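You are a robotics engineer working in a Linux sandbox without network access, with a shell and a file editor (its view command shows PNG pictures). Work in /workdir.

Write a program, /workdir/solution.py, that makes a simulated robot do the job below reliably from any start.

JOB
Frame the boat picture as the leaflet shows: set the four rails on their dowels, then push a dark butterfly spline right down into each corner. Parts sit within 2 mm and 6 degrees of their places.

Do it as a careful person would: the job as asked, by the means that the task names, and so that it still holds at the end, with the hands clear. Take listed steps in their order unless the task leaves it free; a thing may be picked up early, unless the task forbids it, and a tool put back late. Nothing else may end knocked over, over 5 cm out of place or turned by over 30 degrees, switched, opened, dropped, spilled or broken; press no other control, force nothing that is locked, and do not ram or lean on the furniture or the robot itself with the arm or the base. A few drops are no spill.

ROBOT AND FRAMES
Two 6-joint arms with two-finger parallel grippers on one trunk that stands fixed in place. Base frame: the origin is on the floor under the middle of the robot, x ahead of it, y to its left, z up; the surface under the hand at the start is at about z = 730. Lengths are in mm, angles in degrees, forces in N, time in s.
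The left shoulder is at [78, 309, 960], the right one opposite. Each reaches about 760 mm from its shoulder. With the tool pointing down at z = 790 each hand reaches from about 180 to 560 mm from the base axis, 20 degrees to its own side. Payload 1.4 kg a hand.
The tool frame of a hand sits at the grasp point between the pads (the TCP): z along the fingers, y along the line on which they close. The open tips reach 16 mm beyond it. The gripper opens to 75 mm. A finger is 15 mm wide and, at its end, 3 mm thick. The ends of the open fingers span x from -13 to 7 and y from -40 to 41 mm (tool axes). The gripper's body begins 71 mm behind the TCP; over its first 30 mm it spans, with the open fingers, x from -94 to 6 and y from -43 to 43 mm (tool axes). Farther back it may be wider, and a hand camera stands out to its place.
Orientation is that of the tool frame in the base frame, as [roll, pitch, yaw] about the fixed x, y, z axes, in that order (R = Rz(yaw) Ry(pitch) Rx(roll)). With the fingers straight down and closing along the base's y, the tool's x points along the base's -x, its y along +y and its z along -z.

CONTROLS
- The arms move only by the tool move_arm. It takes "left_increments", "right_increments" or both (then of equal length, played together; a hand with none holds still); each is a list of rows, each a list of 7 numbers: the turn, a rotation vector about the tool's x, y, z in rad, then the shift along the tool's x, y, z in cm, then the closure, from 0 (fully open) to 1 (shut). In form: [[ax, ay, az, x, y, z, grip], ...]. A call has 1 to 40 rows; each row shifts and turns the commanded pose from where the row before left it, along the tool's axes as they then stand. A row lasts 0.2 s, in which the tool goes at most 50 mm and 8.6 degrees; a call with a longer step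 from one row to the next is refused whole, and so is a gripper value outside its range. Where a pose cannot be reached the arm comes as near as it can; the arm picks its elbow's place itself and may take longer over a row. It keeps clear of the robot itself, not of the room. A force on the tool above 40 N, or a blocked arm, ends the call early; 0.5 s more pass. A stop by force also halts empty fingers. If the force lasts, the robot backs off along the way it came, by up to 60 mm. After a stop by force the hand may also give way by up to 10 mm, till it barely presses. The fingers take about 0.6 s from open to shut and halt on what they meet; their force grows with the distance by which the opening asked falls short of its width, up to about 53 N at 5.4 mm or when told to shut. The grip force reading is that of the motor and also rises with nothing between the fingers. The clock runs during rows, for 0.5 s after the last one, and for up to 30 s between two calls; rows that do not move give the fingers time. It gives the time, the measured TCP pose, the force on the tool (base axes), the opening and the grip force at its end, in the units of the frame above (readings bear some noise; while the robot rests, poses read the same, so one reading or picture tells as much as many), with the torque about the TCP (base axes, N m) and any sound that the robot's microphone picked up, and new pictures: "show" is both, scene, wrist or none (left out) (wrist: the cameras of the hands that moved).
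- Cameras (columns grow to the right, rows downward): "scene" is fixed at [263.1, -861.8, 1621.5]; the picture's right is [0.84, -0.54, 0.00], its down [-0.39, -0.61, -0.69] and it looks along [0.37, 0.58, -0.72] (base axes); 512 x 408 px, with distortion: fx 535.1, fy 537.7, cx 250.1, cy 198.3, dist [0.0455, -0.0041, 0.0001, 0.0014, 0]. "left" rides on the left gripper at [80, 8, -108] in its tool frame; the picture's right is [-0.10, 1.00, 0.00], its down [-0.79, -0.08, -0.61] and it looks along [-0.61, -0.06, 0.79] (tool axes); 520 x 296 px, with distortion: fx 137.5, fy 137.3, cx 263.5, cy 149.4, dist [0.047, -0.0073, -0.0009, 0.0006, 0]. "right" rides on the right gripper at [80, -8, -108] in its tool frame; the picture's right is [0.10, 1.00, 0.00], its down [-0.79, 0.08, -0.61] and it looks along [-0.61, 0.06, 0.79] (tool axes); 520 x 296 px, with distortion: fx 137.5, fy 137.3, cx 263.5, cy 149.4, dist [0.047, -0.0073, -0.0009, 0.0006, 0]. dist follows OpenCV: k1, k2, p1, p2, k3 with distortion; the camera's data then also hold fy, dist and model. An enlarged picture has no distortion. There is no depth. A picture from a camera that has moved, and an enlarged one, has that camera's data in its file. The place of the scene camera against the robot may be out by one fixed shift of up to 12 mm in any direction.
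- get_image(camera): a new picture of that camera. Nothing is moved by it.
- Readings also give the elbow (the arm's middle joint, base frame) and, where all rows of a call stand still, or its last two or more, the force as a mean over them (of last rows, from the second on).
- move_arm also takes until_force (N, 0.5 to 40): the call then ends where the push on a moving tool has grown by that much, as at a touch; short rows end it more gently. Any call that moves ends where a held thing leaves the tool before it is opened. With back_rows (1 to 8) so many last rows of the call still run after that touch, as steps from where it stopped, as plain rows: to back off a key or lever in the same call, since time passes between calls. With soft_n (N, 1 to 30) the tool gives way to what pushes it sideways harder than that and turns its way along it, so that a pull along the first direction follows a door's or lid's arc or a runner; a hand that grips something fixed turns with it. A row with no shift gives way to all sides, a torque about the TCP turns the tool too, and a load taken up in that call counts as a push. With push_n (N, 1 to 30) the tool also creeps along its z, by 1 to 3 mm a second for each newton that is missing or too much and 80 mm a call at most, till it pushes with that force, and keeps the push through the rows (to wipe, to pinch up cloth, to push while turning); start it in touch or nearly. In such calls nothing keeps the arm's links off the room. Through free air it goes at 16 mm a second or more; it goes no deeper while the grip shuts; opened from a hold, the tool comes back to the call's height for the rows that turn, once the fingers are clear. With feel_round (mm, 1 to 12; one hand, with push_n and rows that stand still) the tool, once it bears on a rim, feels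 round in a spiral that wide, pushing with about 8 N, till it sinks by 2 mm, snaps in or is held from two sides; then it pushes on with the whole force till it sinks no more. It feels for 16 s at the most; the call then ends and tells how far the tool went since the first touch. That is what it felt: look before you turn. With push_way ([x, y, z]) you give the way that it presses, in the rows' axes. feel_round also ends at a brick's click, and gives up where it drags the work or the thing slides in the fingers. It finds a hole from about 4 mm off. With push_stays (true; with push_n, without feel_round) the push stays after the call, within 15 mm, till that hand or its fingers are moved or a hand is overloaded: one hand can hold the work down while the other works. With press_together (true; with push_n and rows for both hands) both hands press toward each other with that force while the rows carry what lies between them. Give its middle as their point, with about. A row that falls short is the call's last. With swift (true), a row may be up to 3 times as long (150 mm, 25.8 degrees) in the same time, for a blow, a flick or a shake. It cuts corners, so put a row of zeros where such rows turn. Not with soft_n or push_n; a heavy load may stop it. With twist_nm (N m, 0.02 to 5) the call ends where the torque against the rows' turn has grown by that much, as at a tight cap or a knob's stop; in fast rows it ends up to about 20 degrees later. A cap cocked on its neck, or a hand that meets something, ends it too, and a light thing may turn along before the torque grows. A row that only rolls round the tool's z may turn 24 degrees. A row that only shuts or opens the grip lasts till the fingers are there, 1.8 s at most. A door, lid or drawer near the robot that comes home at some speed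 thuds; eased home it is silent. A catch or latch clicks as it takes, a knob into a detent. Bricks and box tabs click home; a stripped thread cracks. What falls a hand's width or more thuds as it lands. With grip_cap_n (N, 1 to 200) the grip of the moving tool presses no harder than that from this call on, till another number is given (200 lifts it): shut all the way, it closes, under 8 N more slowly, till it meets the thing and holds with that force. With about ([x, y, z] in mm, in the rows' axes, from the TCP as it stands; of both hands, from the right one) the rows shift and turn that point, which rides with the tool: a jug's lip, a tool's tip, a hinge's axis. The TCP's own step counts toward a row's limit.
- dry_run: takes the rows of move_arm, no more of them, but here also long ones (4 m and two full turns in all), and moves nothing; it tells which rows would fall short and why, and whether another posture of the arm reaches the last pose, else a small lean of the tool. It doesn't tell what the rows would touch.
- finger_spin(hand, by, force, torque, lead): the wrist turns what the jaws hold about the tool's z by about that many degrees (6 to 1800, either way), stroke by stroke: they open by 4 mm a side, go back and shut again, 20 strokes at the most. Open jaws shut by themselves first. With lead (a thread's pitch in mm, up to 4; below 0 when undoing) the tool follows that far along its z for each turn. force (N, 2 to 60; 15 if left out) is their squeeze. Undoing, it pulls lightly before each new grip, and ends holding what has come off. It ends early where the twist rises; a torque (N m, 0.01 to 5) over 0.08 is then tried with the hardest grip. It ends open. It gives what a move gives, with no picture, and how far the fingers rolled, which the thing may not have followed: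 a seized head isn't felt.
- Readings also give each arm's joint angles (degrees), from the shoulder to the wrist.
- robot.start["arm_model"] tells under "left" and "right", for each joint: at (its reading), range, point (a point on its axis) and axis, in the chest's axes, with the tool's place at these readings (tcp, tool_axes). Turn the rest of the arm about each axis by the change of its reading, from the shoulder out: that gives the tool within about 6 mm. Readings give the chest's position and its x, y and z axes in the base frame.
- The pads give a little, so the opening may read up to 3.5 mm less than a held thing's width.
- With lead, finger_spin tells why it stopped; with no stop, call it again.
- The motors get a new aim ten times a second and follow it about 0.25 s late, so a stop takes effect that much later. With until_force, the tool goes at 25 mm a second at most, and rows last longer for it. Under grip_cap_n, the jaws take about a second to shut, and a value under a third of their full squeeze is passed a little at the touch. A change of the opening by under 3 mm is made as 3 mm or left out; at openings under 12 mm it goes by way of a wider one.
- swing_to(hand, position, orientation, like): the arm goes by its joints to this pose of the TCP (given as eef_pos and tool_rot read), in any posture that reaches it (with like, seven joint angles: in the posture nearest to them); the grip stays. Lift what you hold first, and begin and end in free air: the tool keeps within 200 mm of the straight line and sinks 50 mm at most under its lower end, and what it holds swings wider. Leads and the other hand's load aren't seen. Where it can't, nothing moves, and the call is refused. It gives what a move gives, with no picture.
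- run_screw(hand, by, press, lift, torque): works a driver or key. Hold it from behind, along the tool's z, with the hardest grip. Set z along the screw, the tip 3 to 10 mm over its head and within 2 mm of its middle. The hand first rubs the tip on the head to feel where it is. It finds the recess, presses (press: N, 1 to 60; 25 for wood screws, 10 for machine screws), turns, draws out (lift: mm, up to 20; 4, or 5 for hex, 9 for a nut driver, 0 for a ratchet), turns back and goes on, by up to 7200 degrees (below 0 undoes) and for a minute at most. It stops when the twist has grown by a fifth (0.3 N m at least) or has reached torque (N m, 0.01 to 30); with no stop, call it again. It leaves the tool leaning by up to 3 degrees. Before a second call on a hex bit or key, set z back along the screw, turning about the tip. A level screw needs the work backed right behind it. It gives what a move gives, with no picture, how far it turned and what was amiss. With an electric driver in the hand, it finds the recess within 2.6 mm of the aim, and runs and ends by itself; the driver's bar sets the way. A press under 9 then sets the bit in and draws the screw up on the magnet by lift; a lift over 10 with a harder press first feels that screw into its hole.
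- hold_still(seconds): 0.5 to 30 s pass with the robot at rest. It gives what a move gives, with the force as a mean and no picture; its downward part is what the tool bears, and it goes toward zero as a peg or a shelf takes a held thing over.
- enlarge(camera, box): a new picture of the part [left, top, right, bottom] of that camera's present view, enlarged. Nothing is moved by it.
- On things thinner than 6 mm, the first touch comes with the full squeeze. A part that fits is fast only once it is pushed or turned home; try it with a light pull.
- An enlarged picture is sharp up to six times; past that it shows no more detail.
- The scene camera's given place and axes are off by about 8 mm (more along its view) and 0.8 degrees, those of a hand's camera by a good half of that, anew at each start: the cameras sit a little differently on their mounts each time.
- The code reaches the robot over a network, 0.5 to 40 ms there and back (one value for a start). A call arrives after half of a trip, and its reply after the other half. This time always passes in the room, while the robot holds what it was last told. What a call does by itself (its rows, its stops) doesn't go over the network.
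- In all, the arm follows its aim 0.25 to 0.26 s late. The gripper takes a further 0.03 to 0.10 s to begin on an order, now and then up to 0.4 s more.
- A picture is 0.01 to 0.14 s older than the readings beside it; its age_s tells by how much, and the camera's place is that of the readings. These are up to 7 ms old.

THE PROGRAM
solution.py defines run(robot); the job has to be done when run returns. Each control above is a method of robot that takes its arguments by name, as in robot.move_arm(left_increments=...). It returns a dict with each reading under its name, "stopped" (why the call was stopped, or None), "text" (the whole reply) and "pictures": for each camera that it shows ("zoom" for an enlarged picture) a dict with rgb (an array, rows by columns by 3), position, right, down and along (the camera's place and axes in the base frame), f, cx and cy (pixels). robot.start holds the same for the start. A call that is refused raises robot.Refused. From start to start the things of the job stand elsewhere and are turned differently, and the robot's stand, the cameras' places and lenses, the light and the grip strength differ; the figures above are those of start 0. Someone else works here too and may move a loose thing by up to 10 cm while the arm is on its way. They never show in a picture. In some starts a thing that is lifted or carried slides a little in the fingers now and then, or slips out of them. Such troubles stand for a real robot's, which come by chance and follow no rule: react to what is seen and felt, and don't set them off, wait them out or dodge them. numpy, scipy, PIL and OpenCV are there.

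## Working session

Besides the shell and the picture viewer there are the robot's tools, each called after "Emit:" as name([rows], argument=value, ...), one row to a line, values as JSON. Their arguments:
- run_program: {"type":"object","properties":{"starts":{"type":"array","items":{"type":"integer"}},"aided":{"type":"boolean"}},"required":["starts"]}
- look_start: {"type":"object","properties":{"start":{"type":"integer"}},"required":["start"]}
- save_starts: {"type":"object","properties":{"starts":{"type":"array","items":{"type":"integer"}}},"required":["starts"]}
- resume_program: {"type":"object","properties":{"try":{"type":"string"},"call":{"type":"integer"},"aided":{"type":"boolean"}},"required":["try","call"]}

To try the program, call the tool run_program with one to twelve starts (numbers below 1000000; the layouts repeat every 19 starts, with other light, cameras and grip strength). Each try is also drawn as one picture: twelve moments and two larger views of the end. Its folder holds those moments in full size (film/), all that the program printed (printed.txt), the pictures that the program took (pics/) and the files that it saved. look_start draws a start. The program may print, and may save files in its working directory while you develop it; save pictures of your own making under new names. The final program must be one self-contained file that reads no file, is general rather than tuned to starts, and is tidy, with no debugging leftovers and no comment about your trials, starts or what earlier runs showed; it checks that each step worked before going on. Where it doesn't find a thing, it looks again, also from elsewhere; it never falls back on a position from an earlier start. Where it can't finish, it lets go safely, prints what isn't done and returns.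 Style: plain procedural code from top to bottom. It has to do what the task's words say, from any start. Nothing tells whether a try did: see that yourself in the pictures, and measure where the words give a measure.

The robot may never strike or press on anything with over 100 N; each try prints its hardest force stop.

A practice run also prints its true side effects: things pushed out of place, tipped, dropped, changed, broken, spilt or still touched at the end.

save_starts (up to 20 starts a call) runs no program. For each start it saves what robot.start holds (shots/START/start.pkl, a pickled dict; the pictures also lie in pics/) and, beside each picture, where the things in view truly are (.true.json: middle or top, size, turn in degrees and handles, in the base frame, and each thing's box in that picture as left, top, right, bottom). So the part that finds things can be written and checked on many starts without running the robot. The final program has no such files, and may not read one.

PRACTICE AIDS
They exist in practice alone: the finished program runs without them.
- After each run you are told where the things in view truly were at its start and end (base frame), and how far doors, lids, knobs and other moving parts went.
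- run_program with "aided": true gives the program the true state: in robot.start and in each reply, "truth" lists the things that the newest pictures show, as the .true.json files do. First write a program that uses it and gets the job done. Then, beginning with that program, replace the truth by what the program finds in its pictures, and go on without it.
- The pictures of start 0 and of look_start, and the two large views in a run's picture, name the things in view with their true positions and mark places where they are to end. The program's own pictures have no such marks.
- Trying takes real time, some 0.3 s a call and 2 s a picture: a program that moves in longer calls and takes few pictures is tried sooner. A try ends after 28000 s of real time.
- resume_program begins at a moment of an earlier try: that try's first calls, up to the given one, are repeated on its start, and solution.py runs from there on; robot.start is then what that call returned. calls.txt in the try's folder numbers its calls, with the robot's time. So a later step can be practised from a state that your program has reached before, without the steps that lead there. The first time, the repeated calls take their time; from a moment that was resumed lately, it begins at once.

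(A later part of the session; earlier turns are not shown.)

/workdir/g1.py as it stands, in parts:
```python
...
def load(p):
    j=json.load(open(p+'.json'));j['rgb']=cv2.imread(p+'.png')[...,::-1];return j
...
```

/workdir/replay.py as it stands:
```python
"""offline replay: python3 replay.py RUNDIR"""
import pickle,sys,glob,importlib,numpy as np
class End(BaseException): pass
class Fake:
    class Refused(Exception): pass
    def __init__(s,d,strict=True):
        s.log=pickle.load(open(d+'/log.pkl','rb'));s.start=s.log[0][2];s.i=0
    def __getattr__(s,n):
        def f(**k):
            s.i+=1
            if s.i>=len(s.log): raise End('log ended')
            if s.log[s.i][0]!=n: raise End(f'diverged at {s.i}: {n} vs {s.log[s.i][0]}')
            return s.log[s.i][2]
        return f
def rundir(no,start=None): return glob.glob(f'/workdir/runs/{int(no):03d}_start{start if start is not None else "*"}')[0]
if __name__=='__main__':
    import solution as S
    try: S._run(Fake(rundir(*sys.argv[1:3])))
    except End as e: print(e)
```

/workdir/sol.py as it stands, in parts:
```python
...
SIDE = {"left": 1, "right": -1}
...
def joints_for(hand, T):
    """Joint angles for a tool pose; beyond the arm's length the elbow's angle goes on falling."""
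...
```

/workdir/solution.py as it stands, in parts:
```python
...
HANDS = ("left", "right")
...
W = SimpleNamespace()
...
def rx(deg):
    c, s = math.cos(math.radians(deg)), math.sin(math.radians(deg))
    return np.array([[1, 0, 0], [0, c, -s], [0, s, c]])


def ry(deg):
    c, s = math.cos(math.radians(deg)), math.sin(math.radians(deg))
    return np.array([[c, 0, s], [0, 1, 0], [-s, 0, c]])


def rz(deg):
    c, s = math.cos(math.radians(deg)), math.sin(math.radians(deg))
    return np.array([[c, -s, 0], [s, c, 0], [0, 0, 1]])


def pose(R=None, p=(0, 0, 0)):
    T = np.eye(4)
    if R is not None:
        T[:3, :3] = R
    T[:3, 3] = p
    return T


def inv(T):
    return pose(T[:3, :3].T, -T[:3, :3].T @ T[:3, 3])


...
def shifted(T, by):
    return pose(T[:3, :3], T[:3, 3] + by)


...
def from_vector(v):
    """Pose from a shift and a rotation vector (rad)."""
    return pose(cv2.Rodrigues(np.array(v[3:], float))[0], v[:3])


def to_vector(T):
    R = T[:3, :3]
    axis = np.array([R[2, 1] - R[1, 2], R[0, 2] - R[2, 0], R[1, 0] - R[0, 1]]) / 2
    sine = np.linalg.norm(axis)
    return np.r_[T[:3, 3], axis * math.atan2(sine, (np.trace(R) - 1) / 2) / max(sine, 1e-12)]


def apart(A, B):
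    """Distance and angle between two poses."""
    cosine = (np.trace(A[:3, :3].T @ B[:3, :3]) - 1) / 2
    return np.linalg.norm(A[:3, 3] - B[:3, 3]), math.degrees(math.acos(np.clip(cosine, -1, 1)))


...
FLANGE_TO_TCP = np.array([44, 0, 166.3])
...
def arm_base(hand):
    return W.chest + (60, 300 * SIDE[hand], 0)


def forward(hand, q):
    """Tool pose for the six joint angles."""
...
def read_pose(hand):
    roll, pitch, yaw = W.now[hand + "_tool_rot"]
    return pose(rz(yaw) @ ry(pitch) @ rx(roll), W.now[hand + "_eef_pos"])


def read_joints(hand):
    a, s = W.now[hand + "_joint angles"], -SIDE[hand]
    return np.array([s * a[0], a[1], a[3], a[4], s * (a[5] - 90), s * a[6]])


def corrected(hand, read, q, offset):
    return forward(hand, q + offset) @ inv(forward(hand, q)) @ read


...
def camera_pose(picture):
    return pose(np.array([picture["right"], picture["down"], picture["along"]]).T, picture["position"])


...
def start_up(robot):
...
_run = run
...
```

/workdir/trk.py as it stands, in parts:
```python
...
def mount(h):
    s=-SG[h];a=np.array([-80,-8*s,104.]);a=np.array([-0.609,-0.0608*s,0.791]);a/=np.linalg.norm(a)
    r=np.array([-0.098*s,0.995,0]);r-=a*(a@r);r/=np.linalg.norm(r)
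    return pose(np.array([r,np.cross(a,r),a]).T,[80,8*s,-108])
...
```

```bash
cd /workdir && cat > t1.py <<'E'
from replay import *
import solution as S
from solution import *
log=Fake(rundir(7,5)).log
S.start_up(Fake(rundir(7,5)))
last=None
for n,k,r in log:
    if 't' in r: S.W.now=r; rows=k
    if n=='enlarge':
        h=k['camera'];p=r['pictures']['zoom']
        rd=camera_pose(p)@inv(W.given_mount[h])
        print(h,k['box'],p['rgb'].shape,p.get('age_s'),W.now['t'],to_vector(inv(read_pose(h))@rd)*[1,1,1,57,57,57],read_joints(h),apart(forward(h,read_joints(h)),read_pose(h)))
E
python3 t1.py; tail -5 runs/007_start2/calls.txt | cut -c1-300
```

```text
left [199, 126, 327, 198] (295, 520, 3) 0.043 6.6 [-0.2  -0.18  0.29  0.07  0.04 -0.02] [  4.7  34.8 102.2  68.2  -1.8   3.8] (np.float64(0.693094945432535), 0.041006708255762775)
left [220, 116, 306, 165] (295, 520, 3) 0.04 6.6 [-0.2  -0.18  0.29  0.07  0.04 -0.02] [  4.7  34.8 102.2  68.2  -1.8   3.8] (np.float64(0.693094945432535), 0.041006708255762775)
left [198, 124, 330, 200] (295, 520, 3) 0.019 8.0 [ 0.02 -0.01  0.3   0.08  0.02 -0.04] [  4.8  34.7 102.5  68.1  -1.7   4. ] (np.float64(0.42362788608949636), 0.09820108943484668)
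left [220, 116, 307, 165] (295, 520, 3) 0.016 8.0 [ 0.02 -0.01  0.3   0.08  0.02 -0.04] [  4.8  34.7 102.5  68.1  -1.7   4. ] (np.float64(0.42362788608949636), 0.09820108943484668)
left [190, 119, 340, 205] (295, 520, 3) 0.042 9.4 [ 0.07 -0.1   0.33  0.05 -0.   -0.09] [  4.7  34.7 102.5  68.1  -1.8   4. ] (np.float64(0.44121138386111775), 0.049330139462479425)
left [210, 110, 318, 171] (295, 520, 3) 0.048 9.4 [ 0.07 -0.1   0.33  0.05 -0.   -0.09] [  4.7  34.7 102.5  68.1  -1.8   4. ] (np.float64(0.44121138386111775), 0.049330139462479425)
right [199, 125, 327, 198] (295, 520, 3) 0.045 15.2 [ 0.28 -0.13 -0.14 -0.01 -0.04  0.02] [ -4.9  35.1 101.7  67.8   1.6  -4.8] (np.float64(0.4292748990500318), 0.061570497495197676)
right [220, 115, 307, 165] (295, 520, 3) 0.018 15.2 [ 0.28 -0.13 -0.14 -0.01 -0.04  0.02] [ -4.9  35.1 101.7  67.8   1.6  -4.8] (np.float64(0.4292748990500318), 0.061570497495197676)
right [196, 124, 329, 200] (295, 520, 3) 0.044 16.6 [ 0.25 -0.12 -0.25 -0.   -0.03  0.  ] [ -4.9  35.2 101.6  67.8   1.6  -4.8] (np.float64(0.3977198812539598), 0.061570497495197676)
right [220, 115, 306, 165] (295, 520, 3) 0.041 16.6 [ 0.25 -0.12 -0.25 -0.   -0.03  0.  ] [ -4.9  35.2 101.6  67.8   1.6  -4.8] (np.float64(0.3977198812539598), 0.061570497495197676)
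right [185, 119, 337, 205] (295, 520, 3) 0.044 17.9 [ 0.29 -0.11 -0.14  0.01 -0.04 -0.02] [ -4.8  35.2 101.6  67.8   1.6  -4.8] (np.float64(0.2226436148042325), 0.09866221294603779)
right [208, 109, 316, 171] (295, 520, 3) 0.04 17.9 [ 0.29 -0.11 -0.14  0.01 -0.04 -0.02] [ -4.8  35.2 101.6  67.8   1.6  -4.8] (np.float64(0.2226436148042325), 0.09866221294603779)
left [123, 0, 471, 198] (295, 520, 3) 0.044 23.7 [-0.56 -0.66 -0.41  0.19  0.09 -0.03] [ -8.8  42.9  56.8  65.5  23.7 -78.3] (np.float64(0.4624453639965312), 0.09391004737446874)
left [144, 0, 414, 154] (295, 520, 3) 0.029 26.4 [-0.81 -0.3   0.06  0.13  0.   -0.03] [-39.2  12.  108.2  31.  -12.9 -89.2] (np.float64(0.6380443333835302), 0.16166771256641935)
left [137, 0, 491, 202] (295, 520, 3) 0.041 29.4 [-0.24 -0.45 -0.06  0.2   0.06 -0.02] [ -9.5  45.6  93.4  19.8  34.  -81.2] (np.float64(0.3085781635379556), 0.1361049974468329)
left [107, 0, 465, 204] (295, 520, 3) 0.043 32.0 [-0.34 -0.27 -0.17  0.09  0.01 -0.05] [-15.9  66.3  39.1  69.2  21.2 -74.4] (np.float64(0.6627330244422177), 0.052316235090459205)
left [107, 0, 481, 213] (295, 520, 3) 0.027 36.6 [ 0.05 -0.    0.03 -0.01  0.07  0.  ] [-33.5  37.   89.7  24.2  -1.4   0.8] (np.float64(0.5168245454651907), 0.12894487952982067)
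left [126, 0, 395, 153] (295, 520, 3) 0.046 39.8 [ 0.65 -0.17  0.38 -0.05  0.09  0.  ] [-54.4  52.8  43.6  78.5 -30.2  10.8] (np.float64(0.6485432768458761), 0.08004007414141817)
left [91, 0, 399, 175] (295, 520, 3) 0.02 43.5 [ 0.66 -1.26  0.05  0.06  0.16  0.02] [-45.2  10.4 113.4  28.5 -16.7  85.8] (np.float64(0.6613640503302826), 0.026290835265036828)
left [118, 0, 383, 151] (295, 520, 3) 0.042 46.4 [ 0.26 -1.11  0.38  0.08  0.18 -0.  ] [-18.2  47.6  45.7  80.6  19.9 103.5] (np.float64(0.7763181087613397), 0.09306186910835686)
right [117, 0, 501, 219] (295, 520, 3) 0.039 57.4 [ 0.71 -0.13  0.1   0.17  0.14  0.06] [ 44.2  38.9  64.3  62.7  23.6 -78.6] (np.float64(0.6543906802520512), 0.05299522687560435)
right [139, 0, 423, 161] (295, 520, 3) 0.045 60.2 [ 0.42 -0.28  0.12  0.17  0.18 -0.  ] [ 27.7  13.4 107.4  29.1 -12.7 -86.2] (np.float64(0.4340621228174083), 0.07389157414651672)
right [118, 0, 507, 222] (295, 520, 3) 0.043 63.2 [ 0.97 -0.43  0.23  0.12  0.18  0.02] [ 56.5  46.3  93.3  16.7  34.  -79.4] (np.float64(0.48755362262118723), 0.06764787349842505)
right [97, 0, 470, 212] (295, 520, 3) 0.018 65.8 [ 0.82 -0.28  0.21  0.1   0.18 -0.02] [ 50.8  66.9  38.2  67.5  21.6 -72.1] (np.float64(0.34103215594117436), 0.03494356726824295)
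right [57, 0, 438, 217] (295, 520, 3) 0.029 70.4 [ 0.23 -0.13 -0.03  0.06 -0.05  0.04] [41.2 41.1 83.3 25.7 12.9 10.1] (np.float64(0.529002314359442), 0.07006884852681056)
right [70, 0, 383, 178] (295, 520, 3) 0.044 74.7 [-0.14  0.22 -0.09 -0.04  0.09 -0.02] [  9.9  57.3  38.8  78.3 -35.3  45.9] (np.float64(0.7849114417298736), 0.043705344099155614)
right [124, 0, 366, 138] (295, 520, 3) 0.022 78.3 [ 0.39 -0.04  0.19 -0.    0.05  0.02] [53.9 53.9 39.  79.3 27.9 81.7] (np.float64(0.3676654226369149), 0.12842486747951914)
right [100, 0, 389, 164] (295, 520, 3) 0.027 81.7 [ 0.62  0.21 -0.02 -0.1   0.1  -0.02] [ 23.3  15.4 105.2  30.  -14.1  89.4] (np.float64(0.8218601832925269), 0.09749679261002636)
right [118, 0, 421, 172] (295, 520, 3) 0.043 88.3 [ 0.68 -0.49  0.16  0.1   0.1   0.1 ] [ 53.1  39.9  74.1  78.4  12.  -35.2] (np.float64(0.10514146737079674), 0.07158669847071812)
right [105, 0, 429, 185] (295, 520, 3) 0.03 94.1 [ 0.27  0.82 -0.37 -0.17  0.14 -0.06] [  3.3  53.   51.2  80.7 -19.1  75.6] (np.float64(0.7774226407654404), 0.04234764752199645)
right [118, 0, 453, 191] (295, 520, 3) 0.017 100.7 [ 0.99 -0.33  0.44  0.17  0.15  0.05] [ 29.3  51.1  60.1  52.8  22.7 -74.8] (np.float64(0.3787112240272854), 0.0721011295455401)
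right [118, 0, 427, 176] (295, 520, 3) 0.029 103.1 [ 0.45 -0.39  0.11  0.12  0.1   0.06] [  4.   50.6  60.7  52.3  23.1 -75.4] (np.float64(0.2842092800184611), 0.09995218438947943)
right [98, 0, 403, 174] (295, 520, 3) 0.041 136.7 [ 0.46  0.31  0.28 -0.09  0.2  -0.02] [-31.5  47.6  60.9  76.9 -18.9  75.2] (np.float64(0.52714677117696), 0.07686661964856482)
right [106, 0, 423, 180] (295, 520, 3) 0.029 140.9 [ 0.13 -0.37 -0.1  -0.02  0.03 -0.02] [ -5.6  40.2  74.5  83.2   5.2 -12.5] (np.float64(0.4306034883055921), 0.0730676421702748)
left [105, 0, 409, 173] (295, 520, 3) 0.036 147.4 [ 0.77 -0.76  0.7   0.04  0.16 -0.06] [-54.1  39.4  75.6  79.6 -13.8  41.6] (np.float64(0.46640646313549533), 0.03694881783952268)
left [99, 0, 421, 183] (295, 520, 3) 0.025 149.4 [ 0.64 -0.88  0.82  0.01  0.24 -0.08] [-39.7  48.4  59.7  78.2 -19.5  72.3] (np.float64(0.5001815032775527), 0.10185742468230169)
left [119, 0, 415, 168] (295, 520, 3) 0.044 157.0 [-0.65 -0.74 -0.24  0.18  0.01 -0.02] [  3.6  55.5  51.5  58.8  22.  -77. ] (np.float64(0.3252743888355348), 0.10062714935481575)
left [145, 0, 469, 184] (295, 520, 3) 0.046 159.4 [-0.6  -0.77  0.33  0.2   0.15 -0.04] [ 28.9  55.5  50.2  58.6  22.4 -77.1] (np.float64(0.7058966395084996), 0.093063690344412)
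left [129, 0, 436, 175] (295, 520, 3) 0.048 193.5 [ 0.8  -0.68  0.5  -0.08  0.15 -0.03] [ -6.1  45.1  66.2  75.9 -19.3  71.9] (np.float64(0.7888021026488451), 0.16842536249913684)
left [104, 0, 438, 190] (295, 520, 3) 0.027 195.5 [ 0.62 -0.1   0.69 -0.08  0.05 -0.05] [ -4.7  30.6  90.8  75.  -13.8  40.7] (np.float64(0.1568920251596444), 0.14437164655322252)
67 112.6 s move_arm
68 112.6 s enlarge
69 114.9 s move_arm
70 114.9 s enlarge
71 123.6 s move_arm
```

```bash
cd /workdir && cat > t2.py <<'E'
from replay import *
import solution as S
from solution import *
import pickle
for st in (5,2):
    try: S._run(Fake(rundir(7,st)))
    except End as e: print(e)
    pickle.dump(dict(s=W.sightings,mount=W.mount,given=W.given_mount,chest=W.chest,off=W.offset,pic=W.picture),open(f'v/sg{st}.pkl','wb'))
    for s in W.sightings:
        h=s.view.hand
        cam=corrected(h,s.view.read,s.view.joints,W.offset[h])@W.mount[h]
        e=to_vector(cam@inv(s.view.T)@s.T@inv(W.picture)@pose(None,W.picture[:3,3]))
        T=cam@inv(s.view.T)@s.T
        print(h,T[:3,3]-W.picture[:3,3],np.degrees(to_vector(T@inv(W.picture))[3:]),np.sqrt(np.diag(np.linalg.inv(s.certainty)))*[1,1,1,57,57,57],s.view.joints)
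E
python3 t2.py | grep -v sight
```

```text
left fingers 0.94 [-3.05 -3.06  1.08  0.01  0.01  0.  ]
right fingers 0.98 [-0.95 -5.12  1.65 -0.    0.01  0.  ]
calib 4.289578994569831 {'left': array([ 0.09,  0.02,  0.24, -0.13,  1.04, -2.86]), 'right': array([-0.29,  0.68, -0.26,  1.42,  0.68, -5.08])} 730.163630262608 [515.62  14.24 743.16] 89.78194129373807
left [ 0.48  0.46 -0.72] [-0.04  0.6  -0.06] [0.14 0.1  0.42 0.32 0.24 0.08] [ -8.8  42.9  56.8  65.5  23.7 -78.3]
left [2.58 1.85 1.28] [-0.24 -0.27  0.25] [0.07 0.19 0.23 0.13 0.14 0.08] [-39.2  12.  108.2  31.  -12.9 -89.2]
left [-0.98 -0.91 -0.92] [-0.18  0.19 -0.14] [0.1  0.07 0.17 0.14 0.11 0.06] [ -9.5  45.6  93.4  19.8  34.  -81.2]
left [-0.62  0.21 -0.61] [-0.17  0.15 -0.09] [0.08 0.07 0.18 0.17 0.14 0.05] [-15.9  66.3  39.1  69.2  21.2 -74.4]
left [ 0.12 -2.43  2.17] [-0.18 -0.29 -0.09] [0.08 0.13 0.15 0.13 0.11 0.07] [-33.5  37.   89.7  24.2  -1.4   0.8]
left [1.23 0.43 1.62] [ 0.11 -0.04  0.01] [0.07 0.16 0.24 0.13 0.15 0.07] [-54.4  52.8  43.6  78.5 -30.2  10.8]
left [0.29 1.41 0.18] [0.06 0.12 0.31] [0.14 0.14 0.34 0.19 0.16 0.07] [-45.2  10.4 113.4  28.5 -16.7  85.8]
left [-3.39 -1.93 -0.87] [-0.19  0.03 -0.27] [0.19 0.08 0.26 0.16 0.12 0.06] [-18.2  47.6  45.7  80.6  19.9 103.5]
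right [-0.51  0.18 -0.54] [0.07 0.27 0.11] [0.2  0.17 0.61 0.43 0.43 0.14] [ 44.2  38.9  64.3  62.7  23.6 -78.6]
right [0.84 1.63 0.  ] [ 0.43 -0.05  0.15] [0.21 0.09 0.26 0.16 0.12 0.07] [ 27.7  13.4 107.4  29.1 -12.7 -86.2]
right [-1.35  1.19  1.45] [ 0.13  0.03 -0.22] [0.08 0.09 0.16 0.12 0.13 0.06] [ 56.5  46.3  93.3  16.7  34.  -79.4]
right [-0.5   0.86  0.4 ] [0.07 0.17 0.08] [0.08 0.08 0.18 0.18 0.15 0.05] [ 50.8  66.9  38.2  67.5  21.6 -72.1]
right [ 1.39 -0.4   1.74] [ 0.23 -0.2  -0.27] [0.07 0.13 0.13 0.12 0.1  0.06] [41.2 41.1 83.3 25.7 12.9 10.1]
right [-2.08 -0.94 -3.63] [0.13 0.44 0.26] [0.16 0.08 0.33 0.22 0.18 0.06] [  9.9  57.3  38.8  78.3 -35.3  45.9]
right [ 1.73 -1.74  1.76] [ 0.04  0.1  -0.13] [0.09 0.2  0.19 0.11 0.1  0.06] [53.9 53.9 39.  79.3 27.9 81.7]
right [-0.27  0.48 -0.9 ] [-0.03  0.1   0.16] [0.1  0.14 0.28 0.15 0.16 0.07] [ 23.3  15.4 105.2  30.  -14.1  89.4]
left fingers 0.96 [ 7.16 -5.68  0.14 -0.    0.01  0.01]
right fingers 0.98 [-1.92 -2.02  4.61 -0.    0.   -0.01]
calib 5.97673423251962 {'left': array([-1.84, -0.02,  0.37, -2.71, -1.56,  1.15]), 'right': array([-0.74,  0.76, -0.44,  1.37,  1.65, -2.69])} 729.354340627914 [719.61  74.6  742.35] 95.00246224027791
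log ended
left [-1.9  -3.26  0.21] [-0.36  0.22 -0.26] [0.1  0.21 0.35 0.19 0.25 0.12] [-39.1  47.7  58.2  48.1 -23.5  86.8]
left [1.07 5.78 1.08] [ 0.13 -0.11  0.41] [0.09 0.21 0.21 0.11 0.1  0.06] [-29.4  56.9  39.6  58.7 -21.7 -91.8]
left [0.19 0.96 0.98] [ 0.04 -0.09  0.09] [0.07 0.27 0.12 0.08 0.07 0.08] [-29.6  33.3  97.8   7.6 -20.7 -52.9]
left [ 1.63  2.61 -0.17] [ 0.05 -0.05  0.15] [0.08 0.23 0.15 0.11 0.1  0.09] [-24.9  52.2  64.2  26.4 -13.7  -7.4]
left [ 0.77 -1.08  1.46] [-0.01 -0.25 -0.01] [0.09 0.28 0.15 0.08 0.07 0.07] [-27.5  30.9 104.3   1.8 -14.2  14.1]
left [ 0.5  -0.68 -0.83] [-0.14  0.09 -0.12] [0.24 0.16 0.16 0.08 0.07 0.05] [ 3.7 53.4 58.2 42.7 42.7 20.2]
left [-0.58 -2.38  0.13] [-0.06 -0.08 -0.2 ] [0.25 0.21 0.18 0.08 0.07 0.06] [ -6.8  31.  104.    3.6  22.6  48.8]
left [-1.47 -0.21 -2.13] [-0.03  0.36 -0.08] [0.09 0.18 0.31 0.17 0.19 0.09] [-36.6  54.8  52.   51.1 -32.7  84.9]
right [-2.38  2.35 -2.63] [ 0.07 -0.47  0.45] [0.25 0.49 0.66 0.23 0.26 0.14] [ 44.4  38.9  64.9  62.1  23.7 -78.1]
right [ 0.54  0.04 -0.18] [ 0.25 -0.13 -0.03] [0.18 0.2  0.25 0.13 0.12 0.07] [ 32.   55.   46.4  41.4  -0.8 -51.8]
right [-1.    2.99  1.68] [ 0.18 -0.08  0.25] [0.24 0.2  0.16 0.08 0.07 0.06] [ 21.4  42.8  82.8   8.2 -20.8 -47.3]
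right [ 0.42 -0.87  0.23] [ 0.   -0.2  -0.21] [0.07 0.21 0.12 0.09 0.07 0.06] [ 37.5  59.2  58.5  12.6  12.1 -15.9]
right [ 0.73 -1.12  0.69] [-0.14 -0.11 -0.17] [0.07 0.27 0.15 0.1  0.09 0.09] [44.7 62.5 37.8 42.1 26.5 14.5]
right [0.74 0.77 1.45] [0.15 0.02 0.12] [0.11 0.24 0.13 0.07 0.06 0.06] [ 22.8  42.   83.1   7.4 -15.5  19.7]
right [ 1.11 -3.24 -0.59] [-0.1   0.09 -0.32] [0.07 0.3  0.14 0.1  0.08 0.09] [39.7 43.3 79.3  9.9 18.1 52.1]
right [-0.59  0.06 -1.64] [-0.04  0.25  0.17] [0.08 0.21 0.19 0.12 0.12 0.08] [29.2 58.3 37.9 45.7 -1.1 56. ]
```

```bash
cd /workdir && cat > t3.py <<'E'
from solution import *
import pickle
from scipy.optimize import least_squares
for st,tr in ((5,(516,19,90)),(2,(714,91,96))):
    d=pickle.load(open(f'v/sg{st}.pkl','rb'));W.chest=d['chest'];W.mount=d['mount'];SS=d['s']
    for mode in ('truth','free','truth+mount','free+mount'):
      for bl in (.12,.25):
        def miss(x,s,dq=0):
            a=HANDS.index(s.view.hand)
            cam=corrected(s.view.hand,s.view.read,s.view.joints,x[6*a:6*a+6]+dq)@from_vector(x[16+6*a:22+6*a]*[1,1,1,.01745,.01745,.01745])@W.mount[s.view.hand]
            pic=pose(rz(tr[2]+x[14]),(tr[0]+x[12],tr[1]+x[13],743+x[15]))
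            return to_vector(inv(inv(s.view.T)@s.T)@inv(cam)@pic)
        x0=np.zeros(28);x0[:12]=np.r_[d['off']['left'],d['off']['right']]
        Ls=[]
        for s in SS:
            J=np.array([miss(x0,s,1e-3*e)-miss(x0,s) for e in np.eye(6)]).T/1e-3
            N=np.linalg.inv(s.certainty)+J@np.diag(np.array([bl,.1,.1,.1,bl,bl])**2)@J.T+np.diag([.3]*3+[.001]*3)**2
            Ls.append(np.linalg.cholesky(np.linalg.inv(N)).T)
        pr=np.r_[[1,1,1,3,2,4]*2,([.3,.3,.3,.3] if 'truth' in mode else [100,100,100,2]),([2,1,1,.3,.3,.3] if 'mount' in mode else [.01]*6)*2]
        r=least_squares(lambda x:np.r_[np.concatenate([L@miss(x,s) for L,s in zip(Ls,SS)]),x/pr],x0)
        print(st,mode,bl,round(2*r.cost),r.x[:6],r.x[6:12],r.x[12:16],r.x[16:] if 'mount' in mode else '')
E
python3 t3.py
```

```text
5 truth 0.12 137 [ 0.51 -0.36  0.87 -0.31  1.05 -2.85] [ 0.01  1.22 -1.06  1.56  0.63 -5.24] [-0.07 -0.52  0.2  -0.04] 
5 truth 0.25 90 [ 0.51 -0.37  0.89 -0.3   1.03 -2.85] [ 0.05  1.19 -0.98  1.48  0.67 -5.2 ] [-0.07 -0.34  0.21 -0.04] 
5 free 0.12 110 [ 0.1  -0.01  0.28 -0.15  1.05 -2.86] [-0.29  0.69 -0.26  1.42  0.65 -5.11] [-0.45 -4.66 -0.2   0.16] 
5 free 0.25 76 [ 0.17 -0.09  0.43 -0.19  1.04 -2.86] [-0.2   0.76 -0.32  1.36  0.68 -5.09] [-0.43 -3.78 -0.13  0.03] 
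5 truth+mount 0.12 118 [ 0.51 -0.02  0.58 -0.3   1.05 -2.84] [ 0.03  1.08 -1.06  1.66  0.64 -5.2 ] [-0.05 -0.47  0.24 -0.02] [ 0.9   0.42 -1.39  0.   -0.05 -0.04  0.6   0.29  1.1  -0.04  0.03 -0.05]
5 truth+mount 0.25 82 [ 0.51 -0.19  0.67 -0.24  1.04 -2.82] [ 0.06  1.1  -0.95  1.52  0.67 -5.18] [-0.08 -0.33  0.23 -0.03] [ 0.94  0.45 -0.48 -0.02 -0.04 -0.04  0.08  0.21  0.53 -0.02  0.03 -0.04]
5 free+mount 0.12 95 [ 0.13  0.25  0.05 -0.13  1.05 -2.85] [-0.26  0.68 -0.37  1.5   0.66 -5.09] [-0.38 -4.37 -0.15  0.23] [ 0.92  0.44 -1.06 -0.   -0.04 -0.05  0.67  0.18  0.57 -0.02  0.   -0.04]
5 free+mount 0.25 69 [ 0.18  0.05  0.26 -0.14  1.04 -2.84] [-0.18  0.69 -0.32  1.42  0.68 -5.06] [-0.52 -3.71 -0.1   0.14] [ 0.9   0.43 -0.47 -0.03 -0.03 -0.05  0.26  0.15  0.45 -0.01  0.   -0.04]
2 truth 0.12 303 [-0.92 -2.03  3.44 -3.44 -1.69  0.86] [ 0.38  1.62 -2.06  2.    1.56 -2.81] [ 0.84 -0.87  0.25  0.21] 
2 truth 0.25 223 [-0.94 -2.04  3.46 -3.4  -1.72  0.85] [ 0.43  1.56 -1.95  1.95  1.57 -2.8 ] [ 0.57 -0.71  0.25  0.17] 
2 free 0.12 94 [-1.84 -0.01  0.41 -2.75 -1.56  1.15] [-0.74  0.79 -0.46  1.37  1.64 -2.69] [  5.61 -16.27  -0.99  -0.79] 
2 free 0.25 59 [-1.82  0.    0.41 -2.77 -1.53  1.18] [-0.73  0.79 -0.43  1.34  1.66 -2.66] [  5.65 -16.34  -1.02  -0.94] 
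2 truth+mount 0.12 227 [-0.88 -1.38  2.52 -3.21 -1.69  0.82] [ 0.45  1.26 -1.53  1.73  1.69 -2.77] [ 0.77 -0.64  0.27  0.21] [ 2.7  -0.34 -2.64  0.02  0.04  0.02 -0.35 -0.09  1.1  -0.17  0.16 -0.01]
2 truth+mount 0.25 182 [-0.92 -1.68  2.77 -3.07 -1.7   0.8 ] [ 0.47  1.26 -1.43  1.64  1.67 -2.78] [ 0.63 -0.53  0.28  0.18] [ 2.59 -0.27 -0.96  0.01 -0.04  0.02 -0.79 -0.22  0.79 -0.14  0.16 -0.  ]
2 free+mount 0.12 63 [-1.91  0.08  0.23 -2.75 -1.54  1.01] [-0.75  0.76 -0.42  1.34  1.73 -2.73] [  5.45 -16.95  -0.95  -1.43] [ 1.73 -0.34  0.15 -0.06  0.18  0.03  1.17 -0.16  0.17 -0.18  0.03 -0.01]
2 free+mount 0.25 43 [-1.93  0.06  0.26 -2.78 -1.51  1.06] [-0.76  0.67 -0.3   1.33  1.74 -2.68] [  5.44 -17.49  -1.03  -1.29] [ 1.53 -0.3   0.2  -0.06  0.19  0.03  1.12 -0.24  0.19 -0.15  0.01  0.  ]
```

```bash
cd /workdir && cat > t4.py <<'E'
from solution import *
import solution as S
import pickle
from scipy.optimize import least_squares
def fk2(h,q,L):
    R=rz(q[0]);p=arm_base(h)+R[:,0]*(20+L[0])
    R=R@ry(q[1]);p=p+R[:,2]*(264+L[1])
    R=R@ry(q[2]);p=p+R@[-60,0,245+L[2]]
    R=R@ry(q[3]);p=p+R[:,2]*(74+L[3])
    R=R@rx(q[4])@rz(q[5]);return pose(R,p+R@FLANGE_TO_TCP)
def grav(h,q):
    def H(q):
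        R=ry(q[1]);p1=R@[0,0,264];R2=R@ry(q[2]);p2=p1+R2@[-60,0,245];T=forward(h,q)
        return 1.2*p1[2]*.5+1.0*(p1[2]+p2[2])/2+.5*p2[2]+1.0*((T@[-20,0,-100,1])[2]-960)
    return np.array([(H(q+e)-H(q-e))/20 for e in np.eye(6)])
sets={}
for st,tr in ((5,(516,19,90)),(2,(714,91,96))):
    d=pickle.load(open(f'v/sg{st}.pkl','rb'));W.chest=d['chest']
    for h in HANDS:
        sets[st,h]=[(s.view.joints,inv(forward(h,s.view.joints))@s.view.read@d['mount'][h],inv(s.view.T)@s.T,s.certainty) for s in d['s'] if s.view.hand==h],pose(rz(tr[2]),(*tr[:2],743))
for (st,h),(SS,pic) in sets.items():
    G=[grav(h,s[0]) for s in SS]
    for mode in ('none','mount','grav','base','basetilt','links','gain','scale'):
        def miss(x,i,dq=0):
            q,M,Z,A=SS[i];e=x[12:]
            qq=q+x[:6]+dq+(G[i]*e if mode=='grav' else 0)+((q-[0,40,70,50,0,0])*e/100 if mode=='gain' else 0)
            cam=fk2(h,qq,e if mode=='links' else np.zeros(4))@from_vector(e*[1,1,1,.002,.002,.002]*(mode=='mount'))@M
            if mode=='base': cam=shifted(cam,e[:3])
            if mode=='basetilt': B=pose(None,arm_base(h));cam=B@from_vector(np.r_[0,0,0,e[:3]*.003])@inv(B)@cam
            if mode=='scale': Z=pose(Z[:3,:3],Z[:3,3]*[1,1,1+e[0]/100])
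            return to_vector(inv(Z)@inv(cam)@pic@from_vector(x[6:12]))
        x0=np.zeros(18);Ls=[]
        for i,s in enumerate(SS):
            J=np.array([miss(x0,i,1e-3*e)-miss(x0,i) for e in np.eye(6)]).T/1e-3
            N=np.linalg.inv(s[3])+J@np.diag(np.array([.2,.1,.1,.1,.15,.15])**2)@J.T+np.diag([.3]*3+[.001]*3)**2
            Ls.append(np.linalg.cholesky(np.linalg.inv(N)).T)
        pr=np.r_[[2,2,2,3,3,4],.3,.3,.3,1e-4,1e-4,.005,[5]*6]
        r=least_squares(lambda x:np.r_[np.concatenate([L@miss(x,i) for i,L in enumerate(Ls)]),x/pr],x0)
        print(st,h,mode,round(2*r.cost),r.x[:6],r.x[12:])
E
python3 t4.py
```

```text
5 left none 38 [ 0.55 -0.32  0.77 -0.26  1.06 -2.74] [0. 0. 0. 0. 0. 0.]
5 left mount 30 [ 0.55  0.04  0.46 -0.25  1.08 -2.68] [ 1.06  0.33 -1.49 -0.11 -0.38 -0.51]
5 left grav 36 [ 0.55 -0.33  0.61 -0.26  1.09 -2.73] [ 0.   -0.   -0.18 -0.06 -1.43 -0.71]
5 left base 36 [ 0.4  -0.02  0.46 -0.26  1.05 -2.81] [-0.43  1.85  0.67  0.    0.    0.  ]
5 left basetilt 30 [ 0.48 -0.65  0.75 -0.23  1.34 -2.87] [2.8  0.67 0.52 0.   0.   0.  ]
5 left links 37 [ 0.55 -0.02  0.44 -0.23  1.06 -2.78] [-0.51 -0.45 -0.21 -0.95  0.    0.  ]
5 left gain 32 [ 0.71 -0.35  0.81 -0.24  1.08 -2.74] [ 0.57 -0.21 -0.27 -0.31 -0.54 -0.  ]
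5 left scale 30 [ 0.57 -0.03  0.58 -0.32  1.1  -2.67] [-0.63  0.    0.    0.    0.    0.  ]
5 right none 67 [ 0.03  1.2  -1.03  1.54  0.62 -5.3 ] [0. 0. 0. 0. 0. 0.]
5 right mount 61 [ 0.05  0.97 -0.95  1.64  0.62 -5.24] [ 0.35  0.37  1.58 -0.15  0.28 -0.97]
5 right grav 52 [ 0.03  1.32 -1.39  1.49  0.62 -5.24] [ 0.    0.   -0.13 -3.86  1.56  6.23]
5 right base 53 [-0.1   0.57 -0.27  1.51  0.65 -5.16] [ 1.77  2.95 -1.07  0.    0.    0.  ]
5 right basetilt 43 [ 0.02  1.38 -0.99  1.54  0.1  -4.98] [-2.72 -3.59  0.02  0.    0.    0.  ]
5 right links 57 [ 0.05  1.   -0.77  1.58  0.69 -5.12] [-1.88  2.03  2.07  0.82  0.    0.  ]
5 right gain 50 [ 0.18  1.4  -1.48  1.83  0.66 -5.18] [-0.36  0.67  1.11  0.18  0.2   0.18]
5 right scale 67 [ 0.04  1.24 -1.05  1.53  0.63 -5.3 ] [-0.09  0.    0.    0.    0.    0.  ]
2 left none 167 [-0.8  -2.03  3.4  -3.39 -1.6   1.04] [0. 0. 0. 0. 0. 0.]
2 left mount 125 [-0.78 -1.33  2.49 -3.24 -1.61  1.05] [ 2.57 -0.11 -3.11  0.95  0.44  0.2 ]
2 left grav 120 [-0.79 -0.48 -2.81 -3.17 -1.54  1.12] [-0.    0.9  -7.19  6.21  1.34 -4.33]
2 left base 36 [-0.71 -0.11  0.59 -2.83 -1.51  1.23] [-9.39  3.36  0.94  0.    0.    0.  ]
2 left basetilt 161 [-0.65 -2.46  3.38 -3.35 -1.39  0.87] [ 2.54  1.57 -0.7   0.    0.    0.  ]
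2 left links 53 [-0.79 -0.53  1.35 -3.13 -1.54  1.13] [-0.79 -3.87 -3.93 -2.35  0.    0.  ]
2 left gain 60 [-0.42 -2.36  4.9  -4.91 -1.61  1.03] [ 1.76 -5.24 -4.68 -2.54  0.19  0.08]
2 left scale 135 [-0.8  -1.34  2.5  -3.18 -1.58  1.03] [-1.18  0.    0.    0.    0.    0.  ]
2 right none 51 [ 0.42  1.47 -1.76  1.9   1.45 -2.97] [0. 0. 0. 0. 0. 0.]
2 right mount 40 [ 0.48  1.04 -1.28  1.74  1.56 -2.94] [ 0.26 -0.5   1.77 -1.75  1.16 -0.48]
2 right grav 45 [ 0.43  0.97  0.82  1.48  1.5  -2.93] [-0.   -0.26  2.71 -3.64 -1.76  2.04]
2 right base 31 [ 0.24  0.64 -0.45  1.5   1.57 -2.81] [ 1.42  4.7  -0.24  0.    0.    0.  ]
2 right basetilt 50 [ 0.36  1.15 -1.77  1.91  1.45 -2.95] [-1.03  1.46  0.39  0.    0.    0.  ]
2 right links 32 [ 0.48  0.99 -0.87  1.59  1.59 -2.77] [ 0.85  0.73  2.59 -1.73  0.    0.  ]
2 right gain 36 [ 0.65  1.44 -1.94  2.06  1.54 -2.9 ] [-0.62  1.24  1.22 -0.16 -0.99  0.07]
2 right scale 50 [ 0.43  1.35 -1.59  1.85  1.47 -2.94] [0.18 0.   0.   0.   0.   0.  ]
```

```bash
cd /workdir && cat > t5.py <<'E'
exec(open('t4.py').read().split("sets={}")[0])
W.chest=np.array([0,0,960.])
out=pickle.load(open('v/calib.pkl','rb'))
tr={5:(516,19,-90),24:(516,19,-90),10:(533,29,154)}
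for st,D in out.items():
  pic=pose(rz(tr[st][2]),(*tr[st][:2],743))
  for h,L in D.items():
    s=-SIDE[h];SS=[]
    M0=np.mean([inv(d['tool'])@d['cam'] for d in L],0);u,_,vt=np.linalg.svd(M0[:3,:3]);M0[:3,:3]=u@vt
    for d in L:
        if d['score']<.8: continue
        a=d['q'];q=np.array([s*a[0],a[1],a[3],a[4],s*(a[5]-90),s*a[6]])
        q=joints_for(h,d['cam']@inv(M0))
        SS.append((q,M0,inv(d['true'])@pic,d['A']))
    G=[grav(h,s[0]) for s in SS];B=[np.sign(SS[i][0]-SS[i-1][0])*(abs(SS[i][0]-SS[i-1][0]).max()>2) for i in range(len(SS))]
    for i in range(len(B)):
        if not B[i].any(): B[i]=B[i-1]
    for mode in ('none','grav','base','basetilt','links','gain','scale','base+basetilt+grav'):
        def miss(x,i,dq=0):
            q,M,Z,A=SS[i];e=x[18:24]
            qq=q+x[:6]+dq+B[i]*x[12:18]+(G[i]*x[24:30] if 'grav' in mode else 0)+((q-[0,40,70,50,0,0])*e/100 if mode=='gain' else 0)
            cam=fk2(h,qq,e if mode=='links' else np.zeros(4))@from_vector(x[6:12]*[1,1,1,.002,.002,.002])@M
            if 'base' in mode.split('+'): cam=shifted(cam,e[:3])
            if 'basetilt' in mode: Bs=pose(None,arm_base(h));cam=Bs@from_vector(np.r_[0,0,0,e[3:]*.003])@inv(Bs)@cam
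            if mode=='scale': Z=pose(Z[:3,:3],Z[:3,3]*[1,1,1+e[0]/100])
            return to_vector(inv(Z)@inv(cam)@pic)
        x0=np.zeros(30);Ls=[]
        for i,s_ in enumerate(SS):
            J=np.array([miss(x0,i,1e-3*e)-miss(x0,i) for e in np.eye(6)]).T/1e-3
            N=np.linalg.inv(s_[3])+J@J.T*.05**2+np.diag([.2]*3+[.0005]*3)**2
            Ls.append(np.linalg.cholesky(np.linalg.inv(N)).T)
        pr=np.r_[[2,2,2,3,3,4],[5]*6,[.3]*6,[5]*12]
        f=lambda x:np.r_[np.concatenate([L@miss(x,i) for i,L in enumerate(Ls)]),x/pr]
        x=x0
        for it in range(3):
            r=f(x);J=np.array([f(x+1e-3*e)-r for e in np.eye(30)]).T/1e-3;x=x-np.linalg.lstsq(J,r,rcond=None)[0]
        print(st,h,mode,round((f(x)**2).sum()),x[:6],x[6:9],x[12:18] if mode=='none' else x[18:24],x[24:] if 'grav' in mode else '')
E
time python3 t5.py
```

```text
5 left none 211 [ 0.57 -0.    0.75 -0.45  1.01 -2.69] [ 4.28  3.59 -2.57] [-0.13 -0.08 -0.03  0.   -0.12 -0.07] 
5 left grav 181 [ 0.58 -0.62  0.14 -0.36  1.02 -2.68] [ 4.73  3.58 -1.29] [ 0. -0.  0. -0. -0. -0.] [-0.   -0.22 -0.69 -0.83 -4.    0.82]
5 left base 172 [ 0.31  0.47  0.03 -0.27  0.97 -2.94] [ 4.27  3.76 -2.52] [-0.47  2.8   0.68  0.    0.    0.  ] 
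5 left basetilt 160 [ 0.5  -1.02  0.73 -0.35  1.34 -2.73] [ 4.36  3.58 -1.92] [-0.    0.    0.    4.49  3.42  0.54] 
5 left links 181 [ 0.56  0.45 -0.09 -0.12  1.   -2.7 ] [ 4.22  3.66 -3.41] [-3.26  1.18  0.44  1.39  0.    0.  ] 
5 left gain 155 [ 0.84 -0.34  0.73 -0.17  1.02 -2.67] [ 4.44  3.58 -0.23] [ 0.81  0.31 -0.23 -0.4  -0.91 -0.05] 
5 left scale 204 [ 0.58 -0.    0.76 -0.46  1.01 -2.69] [ 3.21  3.45 -1.26] [-0.73  0.    0.    0.    0.    0.  ] 
5 left base+basetilt+grav 114 [ 0.21 -0.5   0.22 -0.01  1.37 -3.07] [ 4.58  3.75 -1.49] [ 0.17  3.36 -0.73  3.03  0.16  0.23] [-0.   -0.19  0.29 -2.29 -2.34  1.06]
5 right none 466 [ 0.1   1.55 -1.95  2.19  0.83 -4.75] [ 1.52  5.2  -1.26] [-0.12 -0.04  0.04 -0.07 -0.1  -0.05] 
5 right grav 381 [ 0.1   1.15  0.66  2.15  0.83 -4.75] [ 1.83  5.3  -0.15] [-0. -0. -0. -0.  0.  0.] [ 0.   -0.17  3.08 -7.32 -1.57  6.31]
5 right base 276 [ 0.08  0.59 -0.19  1.52  0.83 -4.76] [ 1.52  5.19 -1.64] [ 3.23  2.38 -0.32  0.    0.    0.  ] 
5 right basetilt 364 [ 0.07  2.07 -1.9   2.07  0.21 -4.64] [ 1.45  5.19 -1.83] [ 0.    0.    0.   -1.81 -4.56  0.06] 
5 right links 265 [ 0.09  0.53 -0.25  1.65  0.83 -4.75] [1.6  5.23 0.2 ] [1.57 1.91 0.71 0.15 0.   0.  ] 
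5 right gain 323 [-0.08  1.25 -2.18  2.75  0.83 -4.74] [1.65 5.28 1.11] [ 0.49  1.53  1.58 -0.53 -0.26 -0.02] 
5 right scale 466 [ 0.1   1.56 -1.95  2.18  0.83 -4.75] [ 1.21  5.24 -0.9 ] [-0.21  0.    0.    0.    0.    0.  ] 
5 right base+basetilt+grav 165 [ 0.23  0.42  0.12  1.62  0.19 -4.44] [ 1.76  5.21 -1.08] [ 3.97  0.53 -0.66 -3.1  -3.06  0.25] [-0.   -0.16  0.66 -2.9  -2.08  3.2 ]
24 left none 249 [ 0.65 -0.17  1.06 -0.73  0.91 -2.58] [ 8.91 -0.24 -9.97] [-0.13 -0.07 -0.02  0.02 -0.1  -0.06] 
24 left grav 201 [ 0.66 -0.96 -0.2  -0.61  0.94 -2.56] [ 9.34 -0.24 -8.51] [-0.  0.  0.  0.  0. -0.] [-0.   -0.29 -1.44  0.08 -4.26 -1.59]
24 left base 172 [ 0.34  0.52 -0.02 -0.41  0.88 -2.87] [ 8.87 -0.01 -9.76] [-0.95  3.64  0.92  0.    0.    0.  ] 
24 left basetilt 184 [ 0.57 -1.25  1.03 -0.58  1.29 -2.62] [ 8.97 -0.26 -9.11] [-0.   -0.   -0.    4.88  3.52  0.62] 
24 left links 185 [ 0.64  0.57 -0.24 -0.23  0.9  -2.59] [  8.8   -0.11 -11.03] [-4.27  1.27  0.35  1.44  0.    0.  ] 
24 left gain 174 [ 0.9  -0.51  1.07 -0.49  0.94 -2.56] [ 9.01 -0.21 -7.71] [ 0.72  0.22 -0.48 -0.34 -0.93 -0.06] 
24 left scale 241 [ 0.66 -0.17  1.07 -0.74  0.91 -2.57] [ 7.71 -0.41 -8.43] [-0.81  0.    0.    0.    0.    0.  ] 
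24 left base+basetilt+grav 102 [ 0.23 -0.37 -0.21 -0.12  1.34 -3.02] [ 9.2  -0.03 -8.81] [-0.02  4.12 -1.21  2.37 -1.74  0.25] [ 0.   -0.26 -0.22 -1.89 -3.13 -1.27]
24 right none 481 [ 0.08  1.4  -1.66  1.89  0.87 -4.85] [-2.    3.22 -3.25] [-0.13 -0.03  0.05 -0.07 -0.09 -0.05] 
24 right grav 396 [ 0.08  0.54  1.01  1.91  0.88 -4.86] [-1.75  3.28 -2.01] [ 0.  0. -0. -0. -0. -0.] [-0.   -0.39  3.18 -6.83 -0.93  3.56]
24 right base 283 [ 0.09  0.73 -0.09  1.14  0.87 -4.84] [-1.97  3.17 -2.95] [2.8  1.86 1.91 0.   0.   0.  ] 
24 right basetilt 338 [ 0.06  2.17 -1.64  1.78  0.2  -4.71] [-2.06  3.21 -3.85] [ 0.    0.    0.   -1.4  -5.82  0.05] 
24 right links 270 [ 0.07  0.78 -0.48  1.48  0.87 -4.85] [-1.92  3.23 -1.29] [ 0.12  2.35  0.99 -1.25  0.    0.  ] 
24 right gain 329 [-0.06  1.08 -1.94  2.47  0.87 -4.84] [-1.84  3.27 -0.94] [ 0.4   1.89  1.62 -0.36 -0.12 -0.04] 
24 right scale 480 [ 0.08  1.4  -1.66  1.89  0.87 -4.85] [-2.23  3.24 -2.98] [-0.15  0.    0.    0.    0.    0.  ] 
24 right base+basetilt+grav 139 [ 0.24  0.44  0.24  1.4   0.17 -4.49] [-1.65  3.19 -2.47] [ 3.78  0.17 -0.1  -2.62 -4.55  0.26] [ 0.   -0.26  0.7  -3.05 -2.74  2.51]
10 left none 657 [-0.37 -0.58  1.56 -1.83 -0.18  0.62] [2.08 2.66 0.74] [-0.09 -0.07 -0.09  0.04 -0.13 -0.03] 
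10 left grav 504 [-0.37 -0.85 -1.77 -1.87 -0.19  0.63] [2.53 2.57 1.71] [ 0.  0. -0.  0. -0. -0.] [ 0.   -0.   -4.08  5.09 -5.43 -5.28]
10 left base 167 [-0.08  0.76 -0.94 -0.82 -0.16  0.89] [1.84 3.   0.05] [-5.96  0.18 -1.09  0.    0.    0.  ] 
10 left basetilt 518 [-0.29 -2.76  1.58 -1.61  0.21  0.57] [2.21 2.6  2.43] [ 0.    0.    0.    7.57  8.32 -0.29] 
10 left links 186 [-0.41  0.76 -0.96 -0.82 -0.21  0.58] [ 1.77  3.06 -2.88] [-6.75  1.08  0.21  4.56  0.    0.  ] 
10 left gain 367 [ 0.07 -0.86  1.86 -1.99 -0.15  0.62] [2.16 2.89 2.44] [ 1.47 -1.26 -2.   -0.64 -0.96 -0.08] 
10 left scale 649 [-0.36 -0.57  1.55 -1.82 -0.18  0.62] [1.   2.5  2.13] [-0.77  0.    0.    0.    0.    0.  ] 
10 left base+basetilt+grav 123 [-0.1  -0.15 -0.98 -0.62  0.16  0.79] [2.18 2.98 1.29] [-5.56  0.53 -2.11  2.24 -0.1  -0.11] [ 0.   -0.22 -0.02 -1.96 -2.82  0.28]
10 right none 671 [-0.4   2.01 -3.24  3.61  0.65 -2.77] [ 1.98 -0.1  -5.57] [-0.15 -0.05  0.02 -0.14 -0.05 -0.03] 
10 right grav 551 [-0.4   0.79  3.75  3.46  0.66 -2.77] [ 2.25  0.04 -4.3 ] [ 0. -0.  0. -0. -0. -0.] [ 0.   -0.56  7.9  -8.83 -1.65  5.75]
10 right base 139 [ 0.09  0.53 -0.3   2.43  0.76 -2.3 ] [ 2.3   0.17 -6.44] [8.23 0.37 0.37 0.   0.   0.  ] 
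10 right basetilt 640 [-0.34  3.14 -3.22  3.49  0.55 -2.75] [ 1.9  -0.08 -6.31] [ 0.    0.   -0.    2.72 -5.23 -0.39] 
10 right links 198 [-0.4   0.88 -0.86  2.63  0.69 -2.77] [ 2.5   0.26 -2.88] [ 3.79  1.65  0.88 -3.71  0.    0.  ] 
10 right gain 401 [-0.27  1.86 -3.67  4.22  0.67 -2.77] [ 2.21  0.15 -4.43] [-0.37  2.52  2.4  -0.62 -0.19 -0.03] 
10 right scale 671 [-0.4   2.01 -3.24  3.62  0.65 -2.77] [ 2.02 -0.1  -5.61] [0.02 0.   0.   0.   0.   0.  ] 
10 right base+basetilt+grav 107 [ 0.14  0.39  0.12  2.46  0.51 -2.16] [ 2.73  0.17 -5.2 ] [ 8.54 -0.41 -0.18  0.05 -3.02  0.15] [-0.   -0.21  0.61 -3.48 -4.34  1.46]
real	0m17.661s
user	0m17.216s
sys	0m0.075s
```

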